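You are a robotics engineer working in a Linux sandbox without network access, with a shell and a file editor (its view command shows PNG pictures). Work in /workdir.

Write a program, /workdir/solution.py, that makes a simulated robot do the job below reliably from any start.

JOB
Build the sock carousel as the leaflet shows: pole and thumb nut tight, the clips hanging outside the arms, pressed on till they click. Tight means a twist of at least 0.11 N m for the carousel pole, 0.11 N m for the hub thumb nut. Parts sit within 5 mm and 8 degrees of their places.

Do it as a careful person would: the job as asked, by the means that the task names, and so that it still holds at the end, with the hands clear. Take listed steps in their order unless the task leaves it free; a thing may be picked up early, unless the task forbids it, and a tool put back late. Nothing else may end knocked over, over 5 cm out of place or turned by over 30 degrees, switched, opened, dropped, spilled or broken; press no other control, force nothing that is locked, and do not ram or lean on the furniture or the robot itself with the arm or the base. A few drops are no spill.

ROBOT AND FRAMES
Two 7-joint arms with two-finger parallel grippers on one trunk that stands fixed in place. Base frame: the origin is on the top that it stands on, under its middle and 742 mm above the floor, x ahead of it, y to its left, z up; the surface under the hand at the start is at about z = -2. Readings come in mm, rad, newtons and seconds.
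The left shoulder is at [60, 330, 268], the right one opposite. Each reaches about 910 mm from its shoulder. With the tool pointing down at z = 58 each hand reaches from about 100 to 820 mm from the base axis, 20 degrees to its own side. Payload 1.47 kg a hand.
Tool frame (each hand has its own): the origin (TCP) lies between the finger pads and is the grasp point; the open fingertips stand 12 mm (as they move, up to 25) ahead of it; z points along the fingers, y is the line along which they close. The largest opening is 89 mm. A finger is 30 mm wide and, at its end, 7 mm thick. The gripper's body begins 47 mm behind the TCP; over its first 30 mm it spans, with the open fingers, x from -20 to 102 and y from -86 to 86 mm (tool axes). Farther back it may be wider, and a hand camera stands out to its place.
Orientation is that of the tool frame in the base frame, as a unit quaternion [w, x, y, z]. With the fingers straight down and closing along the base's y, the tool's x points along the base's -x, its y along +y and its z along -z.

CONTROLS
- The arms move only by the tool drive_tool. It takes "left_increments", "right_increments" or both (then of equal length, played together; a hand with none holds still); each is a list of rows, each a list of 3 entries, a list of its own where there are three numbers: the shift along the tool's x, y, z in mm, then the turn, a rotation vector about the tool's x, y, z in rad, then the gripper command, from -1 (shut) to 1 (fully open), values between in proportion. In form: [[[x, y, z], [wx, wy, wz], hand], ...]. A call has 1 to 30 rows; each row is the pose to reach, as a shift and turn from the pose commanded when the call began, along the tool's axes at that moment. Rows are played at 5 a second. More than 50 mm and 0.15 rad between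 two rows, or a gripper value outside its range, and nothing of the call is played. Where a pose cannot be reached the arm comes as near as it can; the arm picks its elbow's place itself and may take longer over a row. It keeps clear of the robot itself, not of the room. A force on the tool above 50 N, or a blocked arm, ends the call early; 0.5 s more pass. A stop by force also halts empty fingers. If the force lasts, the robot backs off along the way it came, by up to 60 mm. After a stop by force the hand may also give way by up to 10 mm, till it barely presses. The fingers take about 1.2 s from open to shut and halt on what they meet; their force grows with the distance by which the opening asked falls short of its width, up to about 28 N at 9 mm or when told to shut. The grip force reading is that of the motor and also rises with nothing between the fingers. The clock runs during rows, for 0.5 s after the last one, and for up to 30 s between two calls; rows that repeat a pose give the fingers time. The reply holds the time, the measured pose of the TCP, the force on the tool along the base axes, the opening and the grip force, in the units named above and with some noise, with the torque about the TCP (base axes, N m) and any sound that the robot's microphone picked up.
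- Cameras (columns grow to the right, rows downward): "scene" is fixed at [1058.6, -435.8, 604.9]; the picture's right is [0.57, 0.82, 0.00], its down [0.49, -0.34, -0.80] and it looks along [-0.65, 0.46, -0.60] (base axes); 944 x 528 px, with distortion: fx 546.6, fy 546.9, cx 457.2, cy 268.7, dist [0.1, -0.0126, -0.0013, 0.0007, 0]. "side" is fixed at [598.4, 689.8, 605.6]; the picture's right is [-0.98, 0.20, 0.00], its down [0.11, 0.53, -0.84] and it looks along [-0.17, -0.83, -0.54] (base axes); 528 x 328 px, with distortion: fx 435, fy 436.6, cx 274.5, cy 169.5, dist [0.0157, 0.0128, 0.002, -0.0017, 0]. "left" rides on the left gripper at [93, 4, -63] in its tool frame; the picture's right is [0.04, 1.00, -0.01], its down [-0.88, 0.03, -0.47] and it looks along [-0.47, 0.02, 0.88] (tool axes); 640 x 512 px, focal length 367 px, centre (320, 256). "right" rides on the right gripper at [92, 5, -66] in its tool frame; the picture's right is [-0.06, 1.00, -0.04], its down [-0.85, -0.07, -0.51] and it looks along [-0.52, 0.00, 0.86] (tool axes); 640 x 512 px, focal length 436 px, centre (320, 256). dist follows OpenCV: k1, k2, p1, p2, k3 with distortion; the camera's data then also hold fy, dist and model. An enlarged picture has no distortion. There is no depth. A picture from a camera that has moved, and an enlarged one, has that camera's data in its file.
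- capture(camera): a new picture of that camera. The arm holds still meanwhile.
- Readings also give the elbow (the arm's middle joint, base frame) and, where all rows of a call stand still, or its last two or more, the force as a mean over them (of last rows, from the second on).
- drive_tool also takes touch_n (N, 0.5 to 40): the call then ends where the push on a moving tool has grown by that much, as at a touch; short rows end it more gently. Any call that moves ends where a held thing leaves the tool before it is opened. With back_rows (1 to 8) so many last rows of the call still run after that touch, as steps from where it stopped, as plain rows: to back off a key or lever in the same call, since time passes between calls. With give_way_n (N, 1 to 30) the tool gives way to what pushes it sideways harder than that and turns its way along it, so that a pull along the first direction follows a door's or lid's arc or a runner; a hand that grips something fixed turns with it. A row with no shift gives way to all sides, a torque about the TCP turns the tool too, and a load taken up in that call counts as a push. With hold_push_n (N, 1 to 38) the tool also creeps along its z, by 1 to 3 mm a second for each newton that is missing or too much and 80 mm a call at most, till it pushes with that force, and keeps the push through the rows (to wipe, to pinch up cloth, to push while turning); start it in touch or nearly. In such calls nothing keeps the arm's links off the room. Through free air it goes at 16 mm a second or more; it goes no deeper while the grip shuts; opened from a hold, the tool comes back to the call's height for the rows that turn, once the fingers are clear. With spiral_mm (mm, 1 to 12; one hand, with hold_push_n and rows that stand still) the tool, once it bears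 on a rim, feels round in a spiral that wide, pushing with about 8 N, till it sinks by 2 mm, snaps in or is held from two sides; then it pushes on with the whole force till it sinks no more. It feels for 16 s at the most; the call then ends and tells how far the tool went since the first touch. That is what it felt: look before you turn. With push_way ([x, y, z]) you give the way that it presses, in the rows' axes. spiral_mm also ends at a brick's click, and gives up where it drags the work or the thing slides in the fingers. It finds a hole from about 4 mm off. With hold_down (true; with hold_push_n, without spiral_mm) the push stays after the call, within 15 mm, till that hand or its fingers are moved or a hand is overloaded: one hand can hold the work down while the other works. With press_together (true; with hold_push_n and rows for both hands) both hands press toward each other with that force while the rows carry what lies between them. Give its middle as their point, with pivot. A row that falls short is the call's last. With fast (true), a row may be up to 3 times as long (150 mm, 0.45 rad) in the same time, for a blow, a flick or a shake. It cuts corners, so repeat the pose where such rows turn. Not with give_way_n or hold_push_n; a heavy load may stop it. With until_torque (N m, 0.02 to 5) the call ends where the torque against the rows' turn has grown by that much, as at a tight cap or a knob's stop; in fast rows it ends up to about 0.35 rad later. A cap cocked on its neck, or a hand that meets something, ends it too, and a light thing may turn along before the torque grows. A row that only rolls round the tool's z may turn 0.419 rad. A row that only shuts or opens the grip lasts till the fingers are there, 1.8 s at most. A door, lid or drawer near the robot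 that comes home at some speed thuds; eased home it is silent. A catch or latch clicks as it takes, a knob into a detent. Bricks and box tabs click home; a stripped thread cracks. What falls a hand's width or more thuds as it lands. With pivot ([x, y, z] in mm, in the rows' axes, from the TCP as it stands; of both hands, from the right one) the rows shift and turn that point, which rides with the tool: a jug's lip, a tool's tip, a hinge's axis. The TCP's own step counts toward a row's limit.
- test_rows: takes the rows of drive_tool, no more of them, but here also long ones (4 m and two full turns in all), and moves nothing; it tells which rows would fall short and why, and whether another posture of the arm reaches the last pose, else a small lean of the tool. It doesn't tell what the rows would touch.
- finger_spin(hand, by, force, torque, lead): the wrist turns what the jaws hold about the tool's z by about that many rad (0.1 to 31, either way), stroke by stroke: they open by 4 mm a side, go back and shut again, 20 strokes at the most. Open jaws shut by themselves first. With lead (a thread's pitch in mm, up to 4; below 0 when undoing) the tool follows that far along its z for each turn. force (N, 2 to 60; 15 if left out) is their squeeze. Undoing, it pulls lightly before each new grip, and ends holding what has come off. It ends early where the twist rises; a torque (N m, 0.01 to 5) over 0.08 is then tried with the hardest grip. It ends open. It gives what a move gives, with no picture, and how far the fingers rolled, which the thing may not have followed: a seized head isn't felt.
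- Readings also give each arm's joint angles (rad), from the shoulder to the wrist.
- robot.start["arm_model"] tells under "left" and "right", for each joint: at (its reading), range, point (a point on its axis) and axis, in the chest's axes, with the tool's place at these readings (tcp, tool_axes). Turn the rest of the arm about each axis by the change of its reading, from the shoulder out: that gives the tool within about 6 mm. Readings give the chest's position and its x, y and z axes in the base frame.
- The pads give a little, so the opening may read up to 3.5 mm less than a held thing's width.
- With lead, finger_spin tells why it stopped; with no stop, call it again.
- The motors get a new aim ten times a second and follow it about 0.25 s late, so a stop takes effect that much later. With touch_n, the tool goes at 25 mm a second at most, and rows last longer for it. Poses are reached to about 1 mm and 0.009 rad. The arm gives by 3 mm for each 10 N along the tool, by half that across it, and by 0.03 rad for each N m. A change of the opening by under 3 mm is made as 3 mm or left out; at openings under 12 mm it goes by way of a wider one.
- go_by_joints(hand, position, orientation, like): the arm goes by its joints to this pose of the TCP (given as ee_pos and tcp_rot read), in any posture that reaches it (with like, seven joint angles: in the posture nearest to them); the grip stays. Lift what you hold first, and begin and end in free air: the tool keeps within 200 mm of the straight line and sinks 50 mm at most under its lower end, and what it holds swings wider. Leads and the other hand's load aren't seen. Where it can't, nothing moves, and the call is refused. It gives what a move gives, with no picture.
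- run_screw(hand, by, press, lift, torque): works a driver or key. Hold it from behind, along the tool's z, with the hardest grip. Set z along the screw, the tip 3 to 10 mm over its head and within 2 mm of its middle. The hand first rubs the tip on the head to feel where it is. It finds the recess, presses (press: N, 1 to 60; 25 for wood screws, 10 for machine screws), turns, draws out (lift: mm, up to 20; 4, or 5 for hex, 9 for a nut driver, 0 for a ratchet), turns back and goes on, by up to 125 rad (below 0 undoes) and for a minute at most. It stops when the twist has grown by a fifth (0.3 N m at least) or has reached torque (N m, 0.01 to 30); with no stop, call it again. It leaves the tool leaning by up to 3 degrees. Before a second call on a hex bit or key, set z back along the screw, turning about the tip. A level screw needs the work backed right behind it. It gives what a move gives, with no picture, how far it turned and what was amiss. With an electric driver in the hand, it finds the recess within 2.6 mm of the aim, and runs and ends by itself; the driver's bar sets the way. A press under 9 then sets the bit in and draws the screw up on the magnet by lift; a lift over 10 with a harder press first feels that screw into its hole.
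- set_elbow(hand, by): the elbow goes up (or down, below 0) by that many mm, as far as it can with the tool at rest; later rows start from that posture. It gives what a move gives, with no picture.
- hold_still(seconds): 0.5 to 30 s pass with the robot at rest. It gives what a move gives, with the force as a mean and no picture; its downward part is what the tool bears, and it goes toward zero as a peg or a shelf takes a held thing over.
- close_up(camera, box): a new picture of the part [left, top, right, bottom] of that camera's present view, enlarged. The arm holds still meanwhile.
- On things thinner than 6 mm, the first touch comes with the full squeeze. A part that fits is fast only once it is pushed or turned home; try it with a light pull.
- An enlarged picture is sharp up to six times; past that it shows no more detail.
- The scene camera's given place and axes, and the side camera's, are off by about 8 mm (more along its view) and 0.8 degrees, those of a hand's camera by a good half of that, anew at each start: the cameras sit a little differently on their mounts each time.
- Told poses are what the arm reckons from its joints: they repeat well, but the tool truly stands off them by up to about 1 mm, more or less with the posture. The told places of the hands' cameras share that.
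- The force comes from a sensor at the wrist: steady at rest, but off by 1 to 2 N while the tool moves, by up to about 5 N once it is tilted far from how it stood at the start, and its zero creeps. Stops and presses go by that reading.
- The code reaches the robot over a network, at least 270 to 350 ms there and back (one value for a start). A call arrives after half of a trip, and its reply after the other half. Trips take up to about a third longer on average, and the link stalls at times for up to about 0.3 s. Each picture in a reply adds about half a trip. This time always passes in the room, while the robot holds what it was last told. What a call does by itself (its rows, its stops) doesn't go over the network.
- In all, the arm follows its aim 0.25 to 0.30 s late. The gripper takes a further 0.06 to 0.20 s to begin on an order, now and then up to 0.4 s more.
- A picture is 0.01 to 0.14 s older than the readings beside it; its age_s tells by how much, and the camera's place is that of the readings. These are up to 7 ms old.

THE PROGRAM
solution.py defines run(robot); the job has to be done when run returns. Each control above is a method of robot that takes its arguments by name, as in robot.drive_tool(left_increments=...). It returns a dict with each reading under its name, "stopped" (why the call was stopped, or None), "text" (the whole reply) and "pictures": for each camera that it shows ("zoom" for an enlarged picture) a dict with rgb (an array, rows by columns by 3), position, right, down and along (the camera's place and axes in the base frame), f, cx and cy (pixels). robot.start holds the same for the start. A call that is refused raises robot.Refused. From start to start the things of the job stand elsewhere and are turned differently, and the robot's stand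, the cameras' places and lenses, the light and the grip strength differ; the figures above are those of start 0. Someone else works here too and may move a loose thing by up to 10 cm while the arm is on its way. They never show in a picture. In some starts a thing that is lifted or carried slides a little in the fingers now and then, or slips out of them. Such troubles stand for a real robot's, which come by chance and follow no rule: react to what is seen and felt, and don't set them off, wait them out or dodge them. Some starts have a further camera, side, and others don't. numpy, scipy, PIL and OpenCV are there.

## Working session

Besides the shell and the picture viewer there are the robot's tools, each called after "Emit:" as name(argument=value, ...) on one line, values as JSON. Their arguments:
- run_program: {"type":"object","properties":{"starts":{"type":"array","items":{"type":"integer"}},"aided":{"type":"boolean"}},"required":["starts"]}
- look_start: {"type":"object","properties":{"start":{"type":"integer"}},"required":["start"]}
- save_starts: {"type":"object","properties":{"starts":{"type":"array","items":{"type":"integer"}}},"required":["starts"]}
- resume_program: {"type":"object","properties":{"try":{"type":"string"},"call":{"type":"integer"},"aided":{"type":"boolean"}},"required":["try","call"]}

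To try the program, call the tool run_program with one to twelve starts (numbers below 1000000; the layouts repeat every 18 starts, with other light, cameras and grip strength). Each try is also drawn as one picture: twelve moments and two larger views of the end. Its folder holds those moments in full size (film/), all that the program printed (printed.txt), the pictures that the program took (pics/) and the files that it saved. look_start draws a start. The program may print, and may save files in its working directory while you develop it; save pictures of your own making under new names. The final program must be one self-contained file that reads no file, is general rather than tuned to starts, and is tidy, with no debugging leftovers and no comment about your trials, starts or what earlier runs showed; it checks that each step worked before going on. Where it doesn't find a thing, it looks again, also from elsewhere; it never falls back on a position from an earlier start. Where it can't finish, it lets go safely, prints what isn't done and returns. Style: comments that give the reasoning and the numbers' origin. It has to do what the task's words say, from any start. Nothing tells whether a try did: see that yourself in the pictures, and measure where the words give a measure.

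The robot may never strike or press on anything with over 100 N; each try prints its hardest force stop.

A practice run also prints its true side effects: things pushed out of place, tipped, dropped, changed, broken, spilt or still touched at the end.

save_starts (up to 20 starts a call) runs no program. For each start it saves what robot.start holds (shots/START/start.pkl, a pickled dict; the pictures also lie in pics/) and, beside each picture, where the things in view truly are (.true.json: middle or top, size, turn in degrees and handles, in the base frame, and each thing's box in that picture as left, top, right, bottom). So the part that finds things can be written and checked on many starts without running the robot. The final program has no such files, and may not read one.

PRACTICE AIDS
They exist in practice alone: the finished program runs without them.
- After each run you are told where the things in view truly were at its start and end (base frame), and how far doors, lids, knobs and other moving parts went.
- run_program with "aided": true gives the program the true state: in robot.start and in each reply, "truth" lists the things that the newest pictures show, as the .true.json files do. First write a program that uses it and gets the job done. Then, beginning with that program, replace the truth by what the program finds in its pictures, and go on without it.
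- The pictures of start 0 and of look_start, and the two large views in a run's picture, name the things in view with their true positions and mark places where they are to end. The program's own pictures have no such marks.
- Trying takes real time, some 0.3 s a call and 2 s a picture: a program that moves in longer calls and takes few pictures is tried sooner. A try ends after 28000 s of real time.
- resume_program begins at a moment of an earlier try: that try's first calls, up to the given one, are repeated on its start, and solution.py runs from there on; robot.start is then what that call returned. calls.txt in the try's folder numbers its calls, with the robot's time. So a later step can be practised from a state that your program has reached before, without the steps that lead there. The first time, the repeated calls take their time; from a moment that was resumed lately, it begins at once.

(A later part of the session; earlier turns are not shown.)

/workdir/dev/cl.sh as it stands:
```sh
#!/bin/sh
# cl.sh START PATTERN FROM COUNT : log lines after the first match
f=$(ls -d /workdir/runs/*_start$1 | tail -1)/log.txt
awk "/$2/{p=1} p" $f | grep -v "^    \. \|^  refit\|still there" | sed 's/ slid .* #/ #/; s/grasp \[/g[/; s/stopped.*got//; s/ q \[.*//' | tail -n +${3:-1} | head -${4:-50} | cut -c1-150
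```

View /workdir/dev/m1.png

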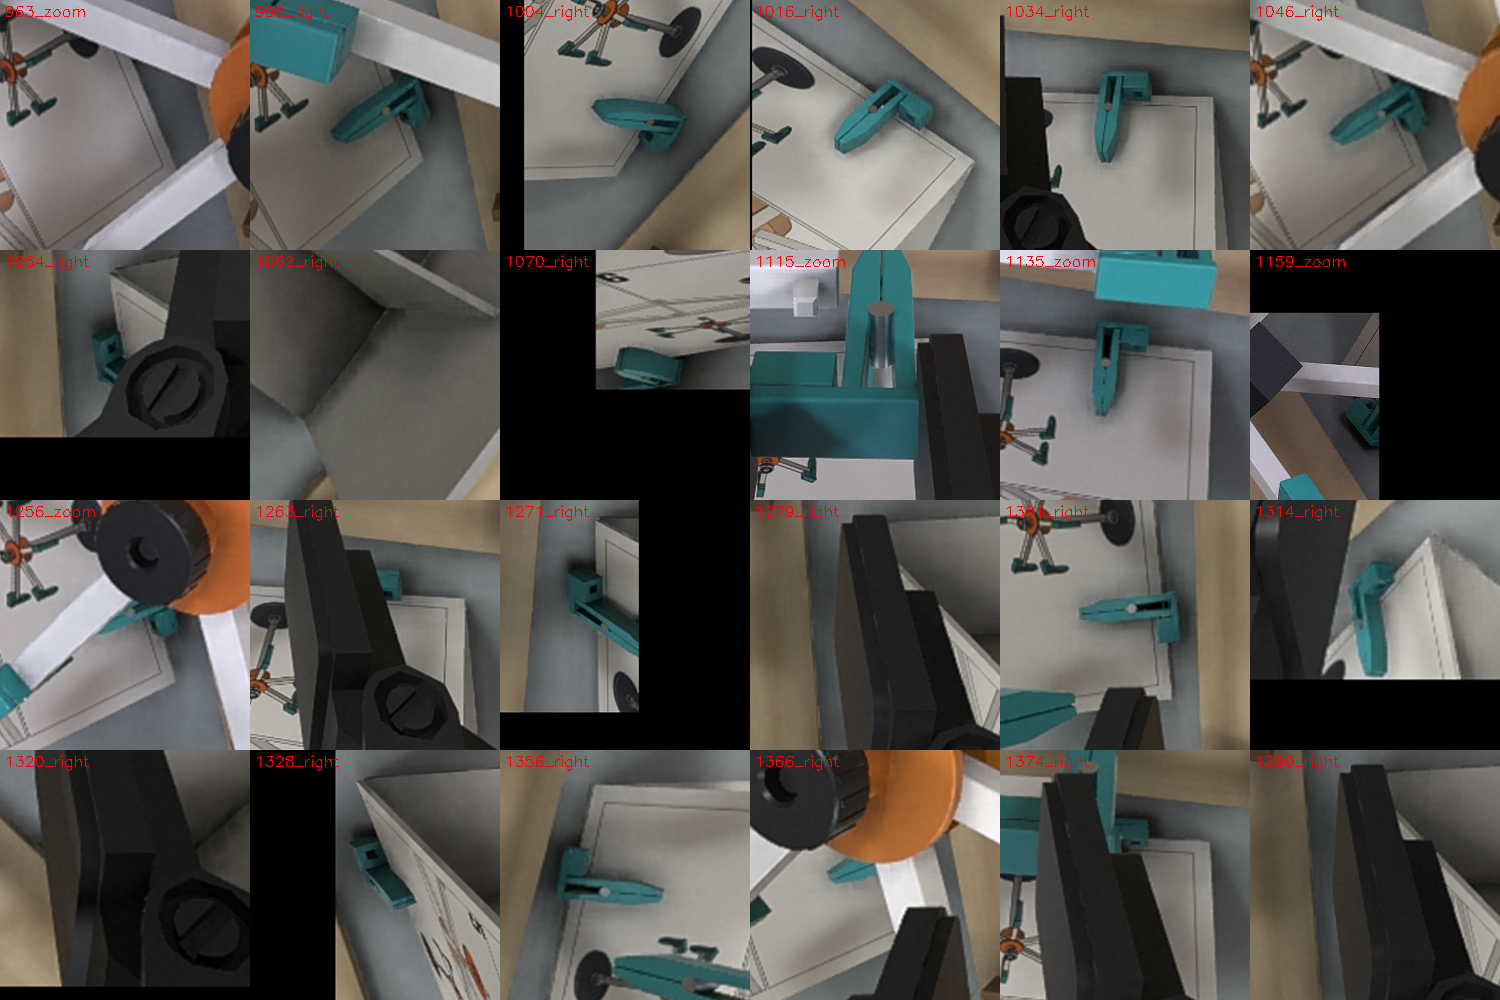

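```bash
cd /workdir && cat src/e_spot.py src/e_fit.py; sed -n '1,80p' src/d_view.py
```

```text
# --------------------------------------------------------------------------
# Spotting things anywhere on the table. The pictures are laid over each other
# on level planes; an outline comes out sharp only on the plane where it lies.
# --------------------------------------------------------------------------

def level_map(views, colour, origin, cells, step, least):
    """Three maps of a plane that at least so many views show: two hold the direction of the
    edges there, as a vector at twice their angle, and the third how well the colour suits."""
    x, y = np.meshgrid(*(np.arange(n, dtype=np.float32) * step for n in cells))
    slope, suits, count = np.zeros(x.shape + (3,), np.complex64), np.zeros_like(x), np.zeros_like(x)
    for view in views:
        pixels = view.project(origin + np.dstack([x, y, 0 * x]))
        seen = cv2.erode(view.clear_at(pixels), None)
        if seen.any():
            rows, columns = np.nonzero(seen)
            area = np.s_[rows.min():rows.max() + 1, columns.min():columns.max() + 1]
            coarse = np.log2(step * view.f / (view.eye[2] - origin[2]))
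            rgb = view.sample(pixels[area], int(max(0, coarse - 0.3)))
            change = cv2.Sobel(rgb, -1, 1, 0) + 1j * cv2.Sobel(rgb, -1, 0, 1)
            slope[area] += change * (seen[area] / (4 * rgb[..., 1] + 240))[..., None]
            suits[area] += colour(rgb) * seen[area]
            count += seen
    share = (count >= least) / np.maximum(count, 1)
    doubled = (slope ** 2).sum(-1) * share ** 2
    # A step of a tenth in brightness counts about half as much as the strongest.
    doubled /= np.abs(doubled) + 0.012
    return np.dstack([doubled.real, doubled.imag, suits * share]).astype(np.float32)


def stencil(outline, angle, step):
    """What level_map shows of a solid's outline turned by the angle, weighted to score 1 at a perfect match."""
    reach = int(norm(outline.half[:2]) / step) + 5
    x, y = np.meshgrid(*[np.arange(-reach, reach + 1) * step] * 2)
    cells_out = outline.placed(turn(EZ, angle)).distance(np.dstack([x, y, 0 * x])) / step
    down, across = np.gradient(cells_out)
    line, inside, around = np.exp(-(cells_out / 0.8) ** 2), cells_out < -0.5, (cells_out > 1) & (cells_out < 4)
    doubled = line * (across + 1j * down) ** 2 / line.sum()
    return np.float32(np.dstack([doubled.real, doubled.imag, inside / inside.sum() - 0.5 * around / around.sum()]) / 2)


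def spots(views, colour, size, levels, around, radius, most, step=2.0, least=2):
    """The likeliest places within the radius for a level rectangle of that size (length, width),
    or a disc (diameter,), the best first: (score, pose of its middle)."""
    outline = box(*size, 1000) if len(size) == 2 else rod(*size, (-500, 500))
    angles = np.arange(0, np.pi, 5 * step / size[0]) if len(size) == 2 else [0.0]
    stencils = [stencil(outline, angle, step) for angle in angles]
    corner, cells = np.asarray(around[:2]) - radius, (2 * np.broadcast_to(radius, 2) / step).astype(int)
    best, which = np.zeros(cells[::-1], np.float32), np.zeros(cells[::-1], int)
    for i, z in enumerate(levels):
        rim = len(stencils[0]) // 2
        maps = np.pad(level_map(views, colour, np.append(corner, z), cells, step, least), [(rim, rim)] * 2 + [(0, 0)])
        for j, pattern in enumerate(stencils):
            score = cv2.matchTemplate(maps, pattern, cv2.TM_CCORR)
            which[score > best] = i * len(angles) + j
            np.maximum(best, score, out=best)
    peaks = np.argwhere((best == ndimage.maximum_filter(best, int(min(size) / step) | 1)) & (best > 0.1))
    found = []
    for row, column in sorted(peaks, key=lambda cell: -best[tuple(cell)]):
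        i, j = divmod(which[row, column], len(angles))
        T = shift(*corner + (column * step, row * step), levels[i]) @ turn(EZ, angles[j])
        if all(outline.placed(other).distance(T[:3, 3]) > 0 for _, other in found):
            found.append((best[row, column], T))
        if len(found) == most:
            break
    return found


# --------------------------------------------------------------------------
# Matching the edges of a shape to the edges in pictures.
# --------------------------------------------------------------------------

FIXED = 1e-4    # the sigma of a parameter that a fit is to leave alone


class Shape:
    """Solids with sample points every pitch mm along their edges. colour tells, from 0 to 1,
    how well pixel colours suit the thing."""

    def __init__(self, solids, pitch, colour=None):
        self.solids, self.colour = solids, colour
        self.bulk = [s for s in solids if not s.hole]
        rows = [row for k, s in enumerate(solids) for row in self.edge_samples(k, s, pitch)]
        self.core, self.along, self.face_a, self.face_b, self.radius, self.flank, self.owner = (
            np.array(column) for column in zip(*rows))
        self.rim = np.array([solids[k].hole for k in self.owner])
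        low, high = np.min([s.low for s in self.bulk], 0), np.max([s.high for s in self.bulk], 0)
        self.middle, self.size = (low + high) / 2, norm(high - low)

    @staticmethod
    def edge_samples(owner, s, pitch):
        """Rows: the centre of the rounding, the edge's direction, the normals of its two faces,
        the rounding's radius, which flank of a cylinder it is (0 for a true edge), and its solid."""
        def spread(length, least, thinning=6):
            # Long straight edges are thinned out, or they would drown the ends, which alone fix the place along them.
            n = max(least, int(round(min(length / pitch, 7 + length / pitch / thinning))))
            return (np.arange(n) + 0.5) / n * 2 - 1

        core, inward, rows = s.half - s.fillet, -1 if s.hole else 1, []
        if s.round:
            for angle, end in itertools.product(np.pi * spread(2 * np.pi * s.half[0], 16, 1), (-1, 1)):
                out = heading(angle)
                rows.append((out * core[0] + EZ * end * core[2], np.cross(EZ, out), EZ * end, out * inward, s.fillet, 0))
            for t, flank in itertools.product(spread(2 * core[2], 3), () if s.hole else (-1, 1)):
                rows.append((EZ * t * core[2], EZ, EX, EY, s.half[0], flank))
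        else:
            E = np.eye(3)
            for i, j, k in ((0, 2, 1), (1, 2, 0)) if s.hole else ((0, 2, 1), (1, 2, 0), (2, 0, 1)):
                for t, a, b in itertools.product(spread(2 * core[i], 4), (-1, 1), (-1, 1)):
                    rows.append(((E[i] * t * 0.95 + E[j] * a + E[k] * b) * core, E[i], E[j] * a, E[k] * b * inward,
                                 s.fillet, 0))
        R = s.T[:3, :3]
        return [(apply(s.T, c), R @ t, R @ a, R @ b, r, flank, owner) for c, t, a, b, r, flank in rows]

    def contour(self, eye):
        """Where each sample shows as an edge from the eye, the way out of the solid there,
        whether it faces the eye, and whether it is a silhouette and not a crease."""
        sight = unit(eye - self.core)
        a, b = (self.face_a * sight).sum(1) > 0, (self.face_b * sight).sum(1) > 0
        side, corner = unit(np.cross(self.along, sight)), (self.face_a + self.face_b) * np.sqrt(0.5)
        side *= np.where(self.flank != 0, self.flank, np.sign((side * corner).sum(1)))[:, None]
        silhouette = (a != b) | (self.flank != 0)
        facing = np.where(self.rim, (self.face_a * sight).sum(1) > 0.15, a | b | silhouette)
        return self.core + self.radius[:, None] * np.where(silhouette[:, None], side, corner), side, facing, silhouette

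    def visible(self, view, T, others=()):
        """Indices of the samples that show in the view, and which of them border on the background."""
        eye = np.linalg.solve(T[:3, :3], view.eye - T[:3, 3])
        points, side, facing, silhouette = self.contour(eye)
        index = np.flatnonzero(facing)
        for k, s in enumerate(self.solids):
            if not s.hole:
                index = index[~s.hides(points[index], eye, -0.1 - 0.3 * s.fillet) | (self.owner[index] == k)]
        if len(index):
            index = index[view.shows(apply(T, points[index]), others, 3)]
        beside = points[index] + 0.8 * side[index]
        behind = beside + unit(beside - eye) * self.size
        return index, silhouette[index] & ~self.rim[index] & ~hidden(behind, eye, self.bulk)


class Edges:
    """The picture's edges that lie within reach (mm) of a shape's edges, with the shape at T."""

    def __init__(self, view, shape, T, reach, visible):
        self.index, self.outer = visible
        points, side, _, _ = shape.contour(np.linalg.solve(T[:3, :3], view.eye - T[:3, 3]))
        self.points = points[self.index]
        self.pixels = view.project(apply(T, self.points))
        along = unit(view.project(apply(T, self.points + 0.1 * shape.along[self.index])) - self.pixels)
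        outward = view.project(apply(T, self.points + 0.1 * side[self.index])) - self.pixels
        self.normal = along[:, ::-1] * (1, -1)
        self.normal *= np.where((self.normal * outward).sum(1) < 0, -1, 1)[:, None]
        self.scale = view.px_per_mm(apply(T, self.points.mean(0)))
        self.reach = max(reach * self.scale, 1.2)
        level = int(max(0, np.ceil(np.log2(self.reach / 7))))
        count = int(self.reach * 1.5 / 2 ** level) + 4
        across = np.arange(-count, count + 1) * 2.0 ** level
        line = self.pixels[:, None] + across[:, None] * self.normal[:, None]
        left, mid, right = (view.sample(line + t * 2 ** level * along[:, None], level) for t in (-1.5, 0, 1.5))
        colour = (left + mid + right) / 3
        # Contrast is taken relative to the brightness, so that edges in shadow count too.
        light = colour[:, 1:-1].mean(-1) + 60
        step = norm(colour[:, 2:] - colour[:, :-2]) / light
        slant = norm(right - left)[:, 1:-1] / (1.5 * light)
        before, peak, after = step[:, :-2], step[:, 1:-1], step[:, 2:]
        worth = np.sqrt(np.maximum(peak - 1.2 * slant[:, 1:-1] - 0.012, 0)) * ((peak >= before) & (peak > after))
        sharp = worth.copy()
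        if shape.colour is not None:
            suits = shape.colour(colour[self.outer])
            worth[self.outer] *= (0.15 + suits[:, :-4]) * (1.4 - suits[:, 4:])
        at = across[2:-2] + 2 ** level * 0.5 * (before - after) / np.minimum(before - 2 * peak + after, -1e-6)
        worth *= np.exp(-np.minimum((at / self.reach) ** 2, 20))
        best = np.arange(len(worth)), worth.argmax(1)
        self.found = worth[best] > 1e-3
        self.offset = np.where(self.found, at[best], 0)
        self.strength = np.minimum(sharp[best] / 0.25, 1) * self.found

    def weights(self):
        return self.strength * np.where(self.outer, 1.0, 0.5) / (1 + (self.offset / (0.45 * self.reach)) ** 2) ** 2


def align(terms, sigma, reaches, slack=None):
    """Finds the parameters x, about zero within sigma, that lay the shapes' edges on the pictures'.
    A term is (view, shape, place, others): place(x) is the shape's pose as that view sees it, and the
    others may hide it. Each of the reaches (mm) is one round, from coarse to fine. slack maps views to
    how far (mm) their cameras may stand off their told places; those cameras are moved to where they fit."""
    slack = slack or {}
    n, loose = len(sigma), list(slack)
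    sigma = np.concatenate([sigma, np.repeat([slack[view] for view in loose], 3)])
    x, steps, visible = np.zeros(len(sigma)), np.diag(sigma[:n] * 1e-3), {}
    for count, reach in enumerate(reaches):
        H, g = np.diag(sigma ** -2.0), -x / sigma ** 2
        for k, (view, shape, place, others) in enumerate(terms):
            T = place(x[:n])
            if count % 3 == 0:
                visible[k] = shape.visible(view, T, others)
            if len(visible[k][0]) < 4:
                continue
            edges = Edges(view, shape, T, reach, visible[k])
            moved, used = [place(x[:n] + step) for step in steps], list(range(n))
            if view in slack:
                moved += [shift(*-axis * slack[view] * 1e-3) @ T for axis in np.eye(3)]
                used += [n + 3 * loose.index(view) + i for i in range(3)]
            moved = np.array(moved)
            pixels = view.project(edges.points @ moved[:, :3, :3].transpose(0, 2, 1) + moved[:, None, :3, 3])
            J = ((pixels - edges.pixels) * edges.normal).sum(-1) / (sigma[used, None] * 1e-3)
            weighted = J * edges.weights() / edges.reach ** 2
            H[np.ix_(used, used)] += weighted @ J.T
            g[used] += weighted @ edges.offset
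        change = np.linalg.solve(H, g)
        x += change
        for view, move in zip(loose, change[n:].reshape(-1, 3)):
            view.T = shift(*move) @ view.T
    return x[:n]


def about(T, pivot):
    """The function that moves the pose T by six parameters, turning it round its point pivot."""
    there, back = T @ shift(*pivot), shift(*-np.asarray(pivot, float))
    return lambda x: nudged(there, x) @ back


def narrowing(first, last):
    rounds = max(2, int(np.ceil(np.log(first / last) / np.log(1.45))) + 1)
    return [first, *np.geomspace(first, last, rounds)]


def fit(views, shape, T, first=3.0, last=0.4, sigma=(10, 10, 10, 0.3, 0.3, 0.3), others=(), slack=None):
    """The pose near T, up to about first mm off, at which the shape fits the views."""
    place = about(T, shape.middle)
    return place(align([(view, shape, place, others) for view in views], sigma, narrowing(first, last), slack))


def edge_counts(views, shape, T, within, others):
    """How many of the shape's visible edge samples the pictures bear out, and of how many."""
    met, total = 0.0, 8.0
    for view in views:
        visible = shape.visible(view, T, others)
        if len(visible[0]) >= 4:
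            edges = Edges(view, shape, T, within, visible)
            weight = np.where(edges.outer | shape.rim[edges.index], 1.0, 0.4)
            met += (weight * edges.strength * (np.abs(edges.offset) < edges.reach)).sum()
            total += weight.sum()
    return met, total


def support(views, shape, T, within=0.5, others=()):
    return np.divide(*edge_counts(views, shape, T, within, others))


def overlap(shape, T, solids):
    """How deep the shape at T would reach into the solids."""
    points = apply(T, shape.core)
    return -min([s.distance(points).min() for s in solids] + [0])


def best_fit(views, shape, guesses, first, last, others=(), sigma=(10, 10, 10, 0.3, 0.3, 0.3), mated=False):
    """Fits the shape from each of the guesses: the support and the pose of the fit that explains
    most. The share alone would favour a pose that shows few edges, like a hub upside down.
    Unless it is mated with them, a pose that reaches into the others counts half."""
    fits = [fit(views, shape, T, first, last, sigma, others) for T in guesses]
    met, total = np.array([edge_counts(views, shape, T, last, others) for T in fits]).T
    met *= [0.5 if not mated and overlap(shape, T, others) > 3 else 1 for T in fits]
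    best = np.argmax(met / total * met ** 0.5)
    return met[best] / total[best], fits[best]


# --------------------------------------------------------------------------
# Pictures.
# --------------------------------------------------------------------------

class View:
    """A picture. fix corrects the camera's told place, and white is how it renders grey."""

    def __init__(self, picture, fix=None, white=1.0, blockers=()):
        self.white, self.blockers = white, list(blockers)
        self.f, self.centre = picture["f"], np.array([picture["cx"], picture["cy"]])
        self.rgb = np.ascontiguousarray(picture["rgb"], np.uint8)
        self.size = np.array(self.rgb.shape[1::-1])
        self.told = frame(picture["position"], picture["along"], picture["right"])
        self.T = self.told if fix is None else self.told @ fix
        self.levels, self.unblocked = {}, None

    @property
    def eye(self):
        return self.T[:3, 3]

    def project(self, points):
        p = (np.asarray(points, float) - self.eye) @ self.T[:3, :3]
        return p[..., :2] / np.maximum(p[..., 2:], 1.0) * self.f + self.centre

    def px_per_mm(self, point):
        return self.f / max((point - self.eye) @ self.T[:3, 2], 20.0)

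    def ray(self, pixels):
        p = (np.asarray(pixels, float) - self.centre) / self.f
        return unit(p @ self.T[:3, :2].T + self.T[:3, 2])

    def on_level(self, pixels, z):
        ray = self.ray(pixels)
        return self.eye + ray * (z - self.eye[2]) / np.minimum(ray[..., 2:], -1e-3)

    def contains(self, pixels, border=0):
        return ((pixels >= border) & (pixels < self.size - 1 - border)).all(-1)

    def shows(self, points, others=(), border=0):
        """Which points lie in the picture with no gripper or other solid in front."""
        points = np.atleast_2d(points)
        return self.contains(self.project(points), border) & ~hidden(points, self.eye, [*self.blockers, *others], 0.8)

    def sample(self, pixels, level=0):
        """Colours at the pixels (n, m, 2), from the picture halved that many times."""
        if level not in self.levels:
            image = self.rgb
            for _ in range(level):
                image = cv2.pyrDown(image)
            self.levels[level] = cv2.GaussianBlur(image.astype(np.uint16) * 256, (0, 0), 0.8)
        where = (pixels / 2 ** level).astype(np.float32)
        colours = cv2.remap(self.levels[level], where, None, cv2.INTER_LINEAR, borderMode=cv2.BORDER_REPLICATE)
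        return colours.astype(np.float32) / np.float32(256 * self.white)

    def clear_at(self, pixels):
        """1 for the pixels (n, m, 2) that lie in the picture beside the grippers, else 0."""
        if self.unblocked is None:
            coarse = np.dstack(np.meshgrid(*(np.arange(0, n, 8) for n in self.size)))
            blocked = hidden(self.eye + 2000 * self.ray(coarse.reshape(-1, 2)), self.eye, self.blockers, 2.0)
            self.unblocked = np.float32(~blocked.reshape(coarse.shape[:2]))
        return np.float32(cv2.remap(self.unblocked, np.float32(pixels / 8), None, cv2.INTER_LINEAR) > 0.99)


def grey_point(views):
    """Floor, table and leaflet are grey or white, so the middle tint of the dull pixels is the light's."""
    pixels = np.vstack([view.rgb[::4, ::4].reshape(-1, 3) for view in views]).astype(float)
    pixels = pixels[(pixels.min(1) > 50) & (pixels.max(1) < 245) & (pixels.max(1) < 1.4 * pixels.min(1))]
    return np.median(pixels / pixels.mean(1, keepdims=True), 0) if len(pixels) else 1.0


def hidden(points, eye, solids, grow=0.0):
    out = np.zeros(len(points), bool)
    if len(points):
        low, high = np.minimum(points.min(0), eye), np.maximum(points.max(0), eye)
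        for s in solids:
            if not s.hole and (s.low < high).all() and (s.high > low).all():
                out |= s.hides(points, eye, grow)
    return out
```

```bash
cd /workdir && grep -n "Setback\|STOP\|REFUSED\|== done" runs/028_start77/log.txt | cut -c1-220 | head -40; dev/cl.sh 77 "== done hub" 1 45
```

```text
56:== done pole t 368 real 1016
104:== done hub t 452 real 1206
143:  STOP drive_tool stopped in row 1 (right hand): the force on the tool passed its limit at 50 N (the readings are from after the stop); the commanded pose is now the measured one [ 527. -350.  243.] [-0.6 -0.1  0.6] 
145:Setback: the fingers missed the arm. c264
167:== done arm t 571 real 1475
214:== done arm t 660 real 1688
262:== done arm t 756 real 1925
310:== done arm t 856 real 2167
313:  REFUSED go_by_joints it found no way there; nothing moved
314:  REFUSED go_by_joints it found no way there; nothing moved
315:  REFUSED go_by_joints it found no way there; nothing moved
316:  REFUSED go_by_joints it found no way there; nothing moved
317:  REFUSED go_by_joints it found no way there; nothing moved
318:  REFUSED go_by_joints it found no way there; nothing moved
319:  REFUSED go_by_joints it found no way there; nothing moved
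320:Setback: there is no free way for the arm. c494
321:  REFUSED go_by_joints it found no way there; nothing moved
322:  REFUSED go_by_joints it found no way there; nothing moved
323:  REFUSED go_by_joints it found no way there; nothing moved
324:  REFUSED go_by_joints it found no way there; nothing moved
331:  REFUSED go_by_joints it found no way there; nothing moved
332:  REFUSED go_by_joints it found no way there; nothing moved
333:  REFUSED go_by_joints it found no way there; nothing moved
334:  REFUSED go_by_joints it found no way there; nothing moved
335:  REFUSED go_by_joints it found no way there; nothing moved
336:  REFUSED go_by_joints it found no way there; nothing moved
337:  REFUSED go_by_joints it found no way there; nothing moved
338:Setback: there is no free way for the arm. c522
339:  REFUSED go_by_joints it found no way there; nothing moved
340:  REFUSED go_by_joints it found no way there; nothing moved
341:  REFUSED go_by_joints it found no way there; nothing moved
342:  REFUSED go_by_joints it found no way there; nothing moved
403:== done arm t 1137 real 2768
406:  REFUSED go_by_joints it found no way there; nothing moved
407:  REFUSED go_by_joints it found no way there; nothing moved
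408:  REFUSED go_by_joints it found no way there; nothing moved
409:  REFUSED go_by_joints it found no way there; nothing moved
410:  REFUSED go_by_joints it found no way there; nothing moved
411:  REFUSED go_by_joints it found no way there; nothing moved
412:  REFUSED go_by_joints it found no way there; nothing moved
== done hub t 452 real 1206
inspect arm 3 0.73 moved 0.27 0.01 [279.8 -182.9 20.1] up 0.98 #16 c218 E[-0.2  0.1  0.1] 12/12 yaw-113
seize arm right cost 1.10 g[15.7 0.0 27.2] [0.0 0.0 -1.0] [-1.0 0.0 -0.0] w 11.2 tool z [-0.2 0.0 -1.0]
  shut [-0.7 -0.5 0.4] gap 11.2 [-0.1 0.3 -0.1]
  hold arm 1 0 0.34 34 [0.1 -0.5 0.1] 0.02 slid 0.59 19 [3.1 -0.7 -3.5] 0.89
  held 0.34 [0.1 -0.5 0.1] 0.02 #17 c227 E[-0.5  0.3 -0.7] 12/13 yaw-113
put arm 0.37 tool z [0.0 0.0 -1.0]
  turn 0.00 6.14
  hold arm 2 1 0.49 50 [0.4 0.1 0.2] 0.52 SLID 0.62 43 [-0.7 0.3 2.5] 2.76
  held 0.64 [-0.7 0.4 2.5] 2.76 #18 c232 E[ 0.4 -0.7 -1.5] 3/4 yaw-113
  turn 0.00 6.14
  hold arm 2 1 0.62 38 [-0.1 0.0 -0.2] 0.17 SLID 0.70 28 [2.5 -0.1 1.3] 0.28
  held 0.60 [2.6 -0.0 1.2] 0.36 #19 c235 E[-0.4  1.2 -2.9] 0/1 yaw-113
  turn 0.00 6.14
  hold arm 2 1 0.68 32 [0.0 0.4 -0.2] 0.23 slid 0.69 31 [0.0 0.4 -0.4] 0.14
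  held 0.65 [0.1 0.5 -0.2] 0.20 #20 c238 E[-1.2  1.3 -2.9] 0/1 yaw-113
  try (0 0) H 5.23 of 14.9 [-1.0 0.1 10.0] at [-0.4 -0.2]
  on arm H 5.23 [-1.0 0.1 10.0] 
  STOP drive_tool stopped in row 1 (right hand): the force on the tool passed its limit at 50 N (the readings are from after the stop); the commanded 
  pressed arm H -0.08 [-0.5 -0.2 1.0] 
Setback: the fingers missed the arm. c264
  turn 2.00 4.92
  seat arm set 0.76 H 0.48 aside 0.74 angle 2.13 #21 c270 E[ 0.3  1.2 -0.4] 2/1 yaw-112
  pressed arm H 0.18 [-3.6 -0.6 38.2] 
  turn 0.00 95.1
  seat arm fast 0.90 H -0.25 aside 1.23 angle 1.76 #22 c293 E[-0.3  0.5 -1.3] 2/2 yaw-111
  watcher [-0.1 0.0 0.0] 0.75 #23 c294 E[ 0.9  0.9 -1.6] 2/2 yaw-111
== done arm t 571 real 1475
inspect arm 3 0.77 moved 1.58 0.03 [281.8 -242.7 26.1] up 1.00 #24 c301 E[-0.2  0.3  0.1] 0/0 yaw-111
seize arm right cost 1.33 g[27.0 0.0 24.1] [-0.5 0.0 -0.9] [0.9 0.0 -0.5] w 11.2 tool z [-0.5 0.0 -0.9]
  shut [0.0 -0.2 0.2] gap 11.2 [-0.4 0.3 0.0]
  hold arm 1 0 0.61 21 [0.2 -0.5 0.2] 0.09 slid 0.67 17 [-1.4 -0.3 -2.0] 2.07
  held 0.61 [0.2 -0.5 0.2] 0.09 #25 c309 E[0.6 0.2 0. ] 0/0 yaw-111
put arm 0.21 tool z [-0.2 -0.5 -0.9]
  turn 0.00 36.2
  hold arm 2 1 0.66 36 [-0.1 0.4 0.5] 0.56 slid 0.65 36 [-0.2 0.5 0.7] 0.50
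  held 0.67 [-0.1 0.5 0.6] 0.62 #26 c313 E[-0.3  0.6 -0.4] 0/0 yaw-111
  turn 0.00 54.6
  hold arm 2 1 0.76 25 [0.3 -0.2 -0.4] 0.54 slid 0.73 28 [0.1 -0.2 -0.8] 0.42
  held 0.74 [0.2 -0.1 -0.6] 0.46 #27 c316 E[-0.   0.7 -0.5] 0/0 yaw-111
  try (0 0) H 8.05 of 14.9 [-1.5 0.6 10.2] at [1.0 -0.2]
  on arm H 6.45 [-1.1 -0.1 12.7] 
  pressed arm H -0.85 [-4.1 1.0 38.7] 
  turn -2.00 30.3
  seat arm fast 0.74 H 0.62 aside 1.04 angle 2.51 #28 c353 E[-0.   0.6 -0.9] 2/2 yaw-114
```

```bash
cd /workdir && cat src/h_hand.py
```

```text
# --------------------------------------------------------------------------
# Moving a hand.
# --------------------------------------------------------------------------

class Trouble(Exception):
    """A step did not work out; the caller may look again and retry."""


class Hand:
    """One arm with its gripper and camera. load is the part that it holds, at hold in the tool frame."""

    def __init__(self, robot, name, scene):
        self.robot, self.name, self.scene, self.other = robot, name, scene, None
        start = robot.start
        self.chain = Chain(start["arm_model"][name], pose(np.array(start["chest axes"]).T, start["chest position"]))
        self.read(start)
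        self.take_aim()
        first = View(start["pictures"][name])
        self.mount, self.fix, self.white = inv(self.T) @ first.told, np.eye(4), 1.0
        self.f, self.centre, self.size = first.f, first.centre, first.size
        self.grip, self.load, self.hold, self.calibrated = 1.0, None, None, False
        self.tare()
        self.random, self.known_balls, self.barred = np.random.default_rng(0), {}, []

    # ---- readings

    def read(self, reply):
        if self.name + "_ee_pos" in reply:
            w, x, y, z = reply[self.name + "_tcp_rot"]
            self.T = pose(Rotation.from_quat([x, y, z, w]).as_matrix(), reply[self.name + "_ee_pos"])
            self.q, self.gap = np.array(reply[self.name + "_joint angles"]), reply[self.name + "_finger_gap"]
            self.force = np.array(reply[self.name + "_contact_force"])
            self.torque = np.array(reply[self.name + "_torque"])

    def call(self, control, **arguments):
        reply = getattr(self.robot, control)(**arguments)
        self.read(reply)
        self.other.read(reply)
        self.heard += str(reply.get("heard", ""))
        for hand in (self, self.other):
            # The thinnest part reads 6 mm or more between the pads.
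            if hand.load is not None and hand.gap < 2:
                part = hand.release("loose")
                self.scene.strike_off(part)
                raise Trouble(f"the {part.kind.name} slipped out of the fingers")
        return reply

    def tare(self):
        """Forces and sounds count from now on."""
        self.zero, self.heard = self.force, ""

    def release(self, state):
        part, self.load = self.load, None
        part.T, part.state = self.T @ self.hold, state
        return part

    # ---- shape

    def solids(self, T=None, gap=None):
        gripper = finger_solids(self.gap if gap is None else gap) + palm_solids(self.mount @ self.fix)
        return placed(gripper, self.T if T is None else T)

    def load_solids(self):
        return [] if self.load is None else placed(self.load.kind.solids, self.T @ self.hold)

    def balls(self, gap, fine=False):
        """The gripper as balls in the tool frame: few and large for travelling, or fine for grasping."""
        key = round(gap), fine
        if key not in self.known_balls:
            solids = self.solids(np.eye(4), key[0])
            if fine:
                tips = [box(31, (s * key[0] / 2, s * (key[0] / 2 + 7)), tip_reach(key[0]) - np.array([2, 0]))
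                        for s in (-1, 1)]
                balls = [s.balls(12) for s in solids] + [s.balls(1, 5) for s in tips]
            else:
                balls = [Solid(s.T, np.maximum(s.half, 8) + 1).balls(22, 1.7) for s in solids]
            self.known_balls[key] = np.vstack(balls)
        return self.known_balls[key]

    def travel_balls(self):
        balls = self.balls(self.gap)
        return balls if self.load is None else np.vstack([balls, carried(self.load.kind.balls, [self.hold])[0]])

    def whole_body(self, q=None):
        q = self.q if q is None else q
        return np.concatenate([self.chain.balls(q) + BERTH, carried(self.travel_balls(), self.chain.tcp(q))], 1)

    def clearance(self, Q, solids, tool=None, other=None, at_work=False):
        """The least room that each posture leaves to the solids, the fence, the other arm and the arm itself.
        A gripper that is at_work may be close to the solids."""
        Q = np.atleast_2d(Q)
        arm = self.chain.balls(Q)
        tool = carried(self.travel_balls() if tool is None else tool, self.chain.tcp(Q))
        joints = LINK_BALLS[:, 0]
        moving, outer = arm[:, joints >= 2], np.concatenate([arm[:, joints >= 6], tool], 1)
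        other = self.other.whole_body() if other is None else other
        return np.min([room(moving, solids + self.scene.fence, 40),
                       room(tool, ([] if at_work else solids) + self.scene.fence, 40),
                       room_between(outer, arm[:, joints <= 3] + BERTH),
                       room_between(tool, arm[:, (joints == 4) | (joints == 5)]) + 10,
                       room_between(moving, other), room_between(tool, other)], 0)

    # ---- travelling by the joints

    def plan(self, goal, margin=18.0):
        """Postures that lead to the goal in straight joint moves, clear of everything; or None."""
        solids, tool, other = self.scene.solids(), self.travel_balls(), self.other.whole_body()
        ends = np.array([self.q, goal])
        at_ends, end_places = self.clearance(ends, solids, tool, other), self.chain.tcp(ends)[:, :3, 3]

        def headway(a, b):
            """The share of the move from a to b that is free."""
            # The weights are about how far (mm) a radian of each joint moves the hand.
            count = int(np.abs(b - a) @ (650, 650, 450, 500, 280, 280, 110) / 30) + 3
            Q = np.linspace(a, b, count)
            for first in range(0, count, 12):
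                some = Q[first:first + 12]
                # Near a cramped start or goal the room may be as small as it is there.
                away = norm(self.chain.tcp(some)[:, None, :3, 3] - end_places)
                short = self.clearance(some, solids, tool, other) < np.minimum(margin, (at_ends - 2 + 0.06 * away).min(1))
                if short.any():
                    return (first + short.argmax() - 1) / count
            return 1.0

        def straightened(path):
            kept = [0]
            while kept[-1] < len(path) - 1:
                later = range(len(path) - 1, kept[-1] + 1, -1)
                kept.append(next((k for k in later if headway(path[kept[-1]], path[k]) == 1), kept[-1] + 1))
            return [path[k] for k in kept[1:]]

        if headway(*ends) == 1:
            return [goal]
        # Grow a tree from each end until they see each other: first by backing out and rising, then at random.
        trees = [[[q]] for q in ends]
        for attempt in range(400):
            side = attempt % 2
            branch = trees[side][-1 if attempt < 8 else -self.random.integers(min(len(trees[side]), 6) + 1)]
            q, good = branch[-1], True
            if attempt < 8 or attempt % 6 < 4:
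                scatter = self.random.normal(0, attempt >= 8, 6)
                T = shift(*50 * scatter[:3] + 70 * EZ) @ self.chain.tcp(q)[0] @ pose(rot(0.15 * scatter[3:]), -30 * EZ)
                (q,), (good,) = self.chain.solve(T, [q])
            else:
                towards = self.rest_posture() if attempt % 4 < 2 else trees[1 - side][-1][-1]
                q = q + (towards - q) * self.random.uniform(0, 1, 7) + self.random.normal(0, 0.2, 7)
                q = np.clip(q, self.chain.lo + 0.15, self.chain.hi - 0.15)
            share = headway(branch[-1], q) if good and q[3] > 0.62 else 0
            if share < 0.3:
                continue
            q = q if share == 1 else branch[-1] + 0.8 * share * (q - branch[-1])
            trees[side].append(branch + [q])
            for opposite in trees[1 - side][-1:] + sorted(trees[1 - side][:-1], key=lambda b: norm(b[-1] - q))[:1]:
                if headway(q, opposite[-1]) == 1:
                    path = branch + [q] + opposite[::-1]
                    return straightened(path[::-1] if side else path)
        return None

    def send(self, q):
        T = self.chain.tcp(q)[0]
        x, y, z, w = Rotation.from_matrix(T[:3, :3]).as_quat().tolist()
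        reply = self.call("go_by_joints", hand=self.name, position=T[:3, 3].tolist(), orientation=[w, x, y, z], like=q.tolist())
        self.take_aim()
        return reply

    def joint_move(self, q, splits=3):
        """One straight joint move; in halves where the robot would refuse it whole."""
        start, places = self.q, self.chain.tcp(np.linspace(self.q, q, 9))[:, :3, 3]
        # The robot allows 200 mm off the straight line and 50 mm under the lower end.
        wide = norm(places - np.linspace(places[0], places[-1], 9)).max() > 160
        if not splits or not (wide or places[[0, -1], 2].min() - places[:, 2].min() > 35):
            try:
                if not self.send(q)["stopped"]:
                    return np.abs(self.q - q).max() < 0.8
                self.send(start)
                raise Trouble("the arm was stopped on its way")
            except self.robot.Refused:
                if not splits:
                    return False
        return self.joint_move((self.q + q) / 2, splits - 1) and self.joint_move(q, splits - 1)

    def go(self, q):
        """Travels to the posture; tells whether it got there."""
        for margin in (18.0, 32.0):
            path = self.plan(q, margin)
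            if path is None:
                return False
            if all(self.joint_move(step) for step in path):
                return True
        return False

    def effort(self, q):
        return self.chain.strain(q) + np.abs(q - self.q) @ (0.15, 0.15, 0.15, 0.15, 0.15, 0.15, 0.06)

    def reachable(self, poses):
        """(index, posture) for each way to stand at one of the tool poses, well over all that may lie about."""
        ways = [(k, q) for k, some in enumerate(self.chain.postures(poses)) for q in some if poses[k][0, 3] > 80]
        if ways:
            solids = self.scene.solids() + [box(4000, 4000, (-200, self.scene.table + 50))]
            ways = [way for way, free in zip(ways, self.clearance([q for _, q in ways], solids)) if free > 24]
        return ways

    def rest_posture(self):
        """Folded up high and swung to its own side, out of the other arm's way and of the cameras'."""
        return np.array([-0.45, -0.45, 0.0, 1.85, 0.0, 1.7, np.clip(self.q[6], -2.6, 2.6)])

    def rest(self):
        return np.abs(self.q - self.rest_posture())[:6].max() < 0.3 or self.go(self.rest_posture())

    # ---- straight moves and the grip

    def drive(self, rows, **options):
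        return self.call("drive_tool", **{self.name + "_increments": rows}, **options)

    def still(self, count=1):
        return self.drive([[[0, 0, 0], [0, 0, 0], self.grip]] * count)

    def take_aim(self):
        self.aim, self.aims_seen = self.T, 1

    def slide(self, T, step=30.0, bearing=False, **options):
        """Commands the tool straight to T, step mm a row. With bearing it presses on something,
        so that it is bound to stand off the commanded pose."""
        distance, angle = apart(self.aim, T)
        count = int(np.clip(np.ceil(max(distance / step, angle / 0.13)), 1, 30))
        D = inv(self.aim) @ T
        reply = self.drive([[(D[:3, 3] * k / count).tolist(), (rotvec(D[:3, :3]) * k / count).tolist(), self.grip]
                            for k in range(1, count + 1)], **options)
        if reply["stopped"] or (not bearing and apart(T, self.T)[0] > 2.5):
            self.take_aim()
        elif bearing:
            self.aim = T
        else:
            # Each move ends a few tenths off at random, so the commanded pose is averaged and not chased.
            self.aims_seen = min(self.aims_seen + 1, 5)
            self.aim = between(T, self.T, 1 / self.aims_seen)
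        return reply

    def jaws(self, gap):
        self.grip = float(np.clip(2 * gap / FULL_GAP - 1, -1, 1))
        return self.still()

    # ---- the camera

    def view(self, picture):
        # The last two solids are the camera itself.
        return View(picture, self.fix, self.white, self.solids()[:-2] + self.other.solids())

    def snap(self, point=None, radius=None):
        """A picture; with a point and a radius, enlarged to show just that ball."""
        if point is not None:
            p = apply(inv(self.T @ self.mount @ self.fix), point)
            scale = self.f / max(p[2], 30.0)
            area = zoom_box(p[:2] * scale + self.centre, radius * scale * norm(p) / max(p[2], 30.0), self.size)
            if area:
                return self.view(self.robot.close_up(camera=self.name, box=area)["pictures"]["zoom"])
        return self.view(self.robot.capture(camera=self.name)["pictures"][self.name])

    def viewing_poses(self, point, way, distance, rolls=8):
        """Tool poses that put the camera that far from the point along way. The point comes
        a little above the picture's middle, since the fingers fill its lower part."""
        camera = frame(point + way * distance, -way, EY)
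        return [camera @ turn(EZ, roll) @ turn(EX, -0.1) @ inv(self.mount @ self.fix)
                for roll in np.arange(rolls) * 2 * np.pi / rolls]

    def look_round(self, point, distance, count, elevation=65, radius=None, without=(), roll=False):
        """Up to count pictures of the point from well spread directions; with roll, the camera
        is also held another way up for each. Nothing but the parts without may be in the way."""
        ways = [heading(a * DEG, e * DEG) for e in (elevation, elevation - 18) for a in range(0, 360, 30)] + [EZ]
        solids = [s for s in self.scene.solids(without) + self.other.solids() if s.distance(point) > 20]
        ways = [way for way in ways if not hidden(point[None] + 40 * way, point + distance * way, solids, 5)[0]]
        poses = [T for way in ways for T in self.viewing_poses(point, way, distance)]
        options, views = self.reachable(poses) if poses else [], []

        def worth(option):
            camera = poses[option[0]] @ self.mount
            way = unit(camera[:3, 3] - point)
            spread = min([norm((way - unit(view.eye - point))[:2]) for view in views] + [0.65])
            rolled = min([norm(camera[:3, 0] - view.T[:3, 0]) for view in views] + [1.2])
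            return 6 * spread + 3 * roll * rolled - 4 * abs(np.arcsin(way[2]) - elevation * DEG) - self.effort(option[1])

        for _ in range(count + 3):
            if options and len(views) < count:
                _, q = options.pop(int(np.argmax([worth(option) for option in options])))
                if self.go(q):
                    views.append(self.snap(None if radius is None else point, radius))
                    views[-1].blockers += self.load_solids()
        return views


class Watcher:
    """A fixed camera. It sees the work from another side than the hand's own camera, which can't judge distances."""

    def __init__(self, robot, name):
        self.robot, self.name, self.whole = robot, name, View(robot.start["pictures"][name])
        self.white = grey_point([self.whole])

    def snap(self, point, radius, hand):
        """A picture enlarged to show that ball; unlike the whole one it has no distortion."""
        whole, blockers = self.whole, []
        for each in (hand, hand.other):
            blockers += each.solids() + [rod(2 * ball[3], (-20, 20)).placed(frame(ball[:3], whole.eye - ball[:3], EZ))
                                         for ball in each.chain.balls(each.q)[0]]
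        area = zoom_box(whole.project(point), min(radius * whole.px_per_mm(point), 0.44 * whole.size.min()), whole.size)
        view = View(self.robot.close_up(camera=self.name, box=area)["pictures"]["zoom"], None, self.white, blockers)
        view.T = whole.T
        return view


def zoom_box(pixel, radius, size):
    """The part of a picture round a pixel for close_up, or None where there is little to gain."""
    half = size / size.min() * max(radius, size.min() / 12)
    if half[0] > 0.45 * size[0]:
        return None
    pixel = np.clip(pixel, half, size - half)
    return [int(round(v)) for v in (*(pixel - half), *(pixel + half))]
```

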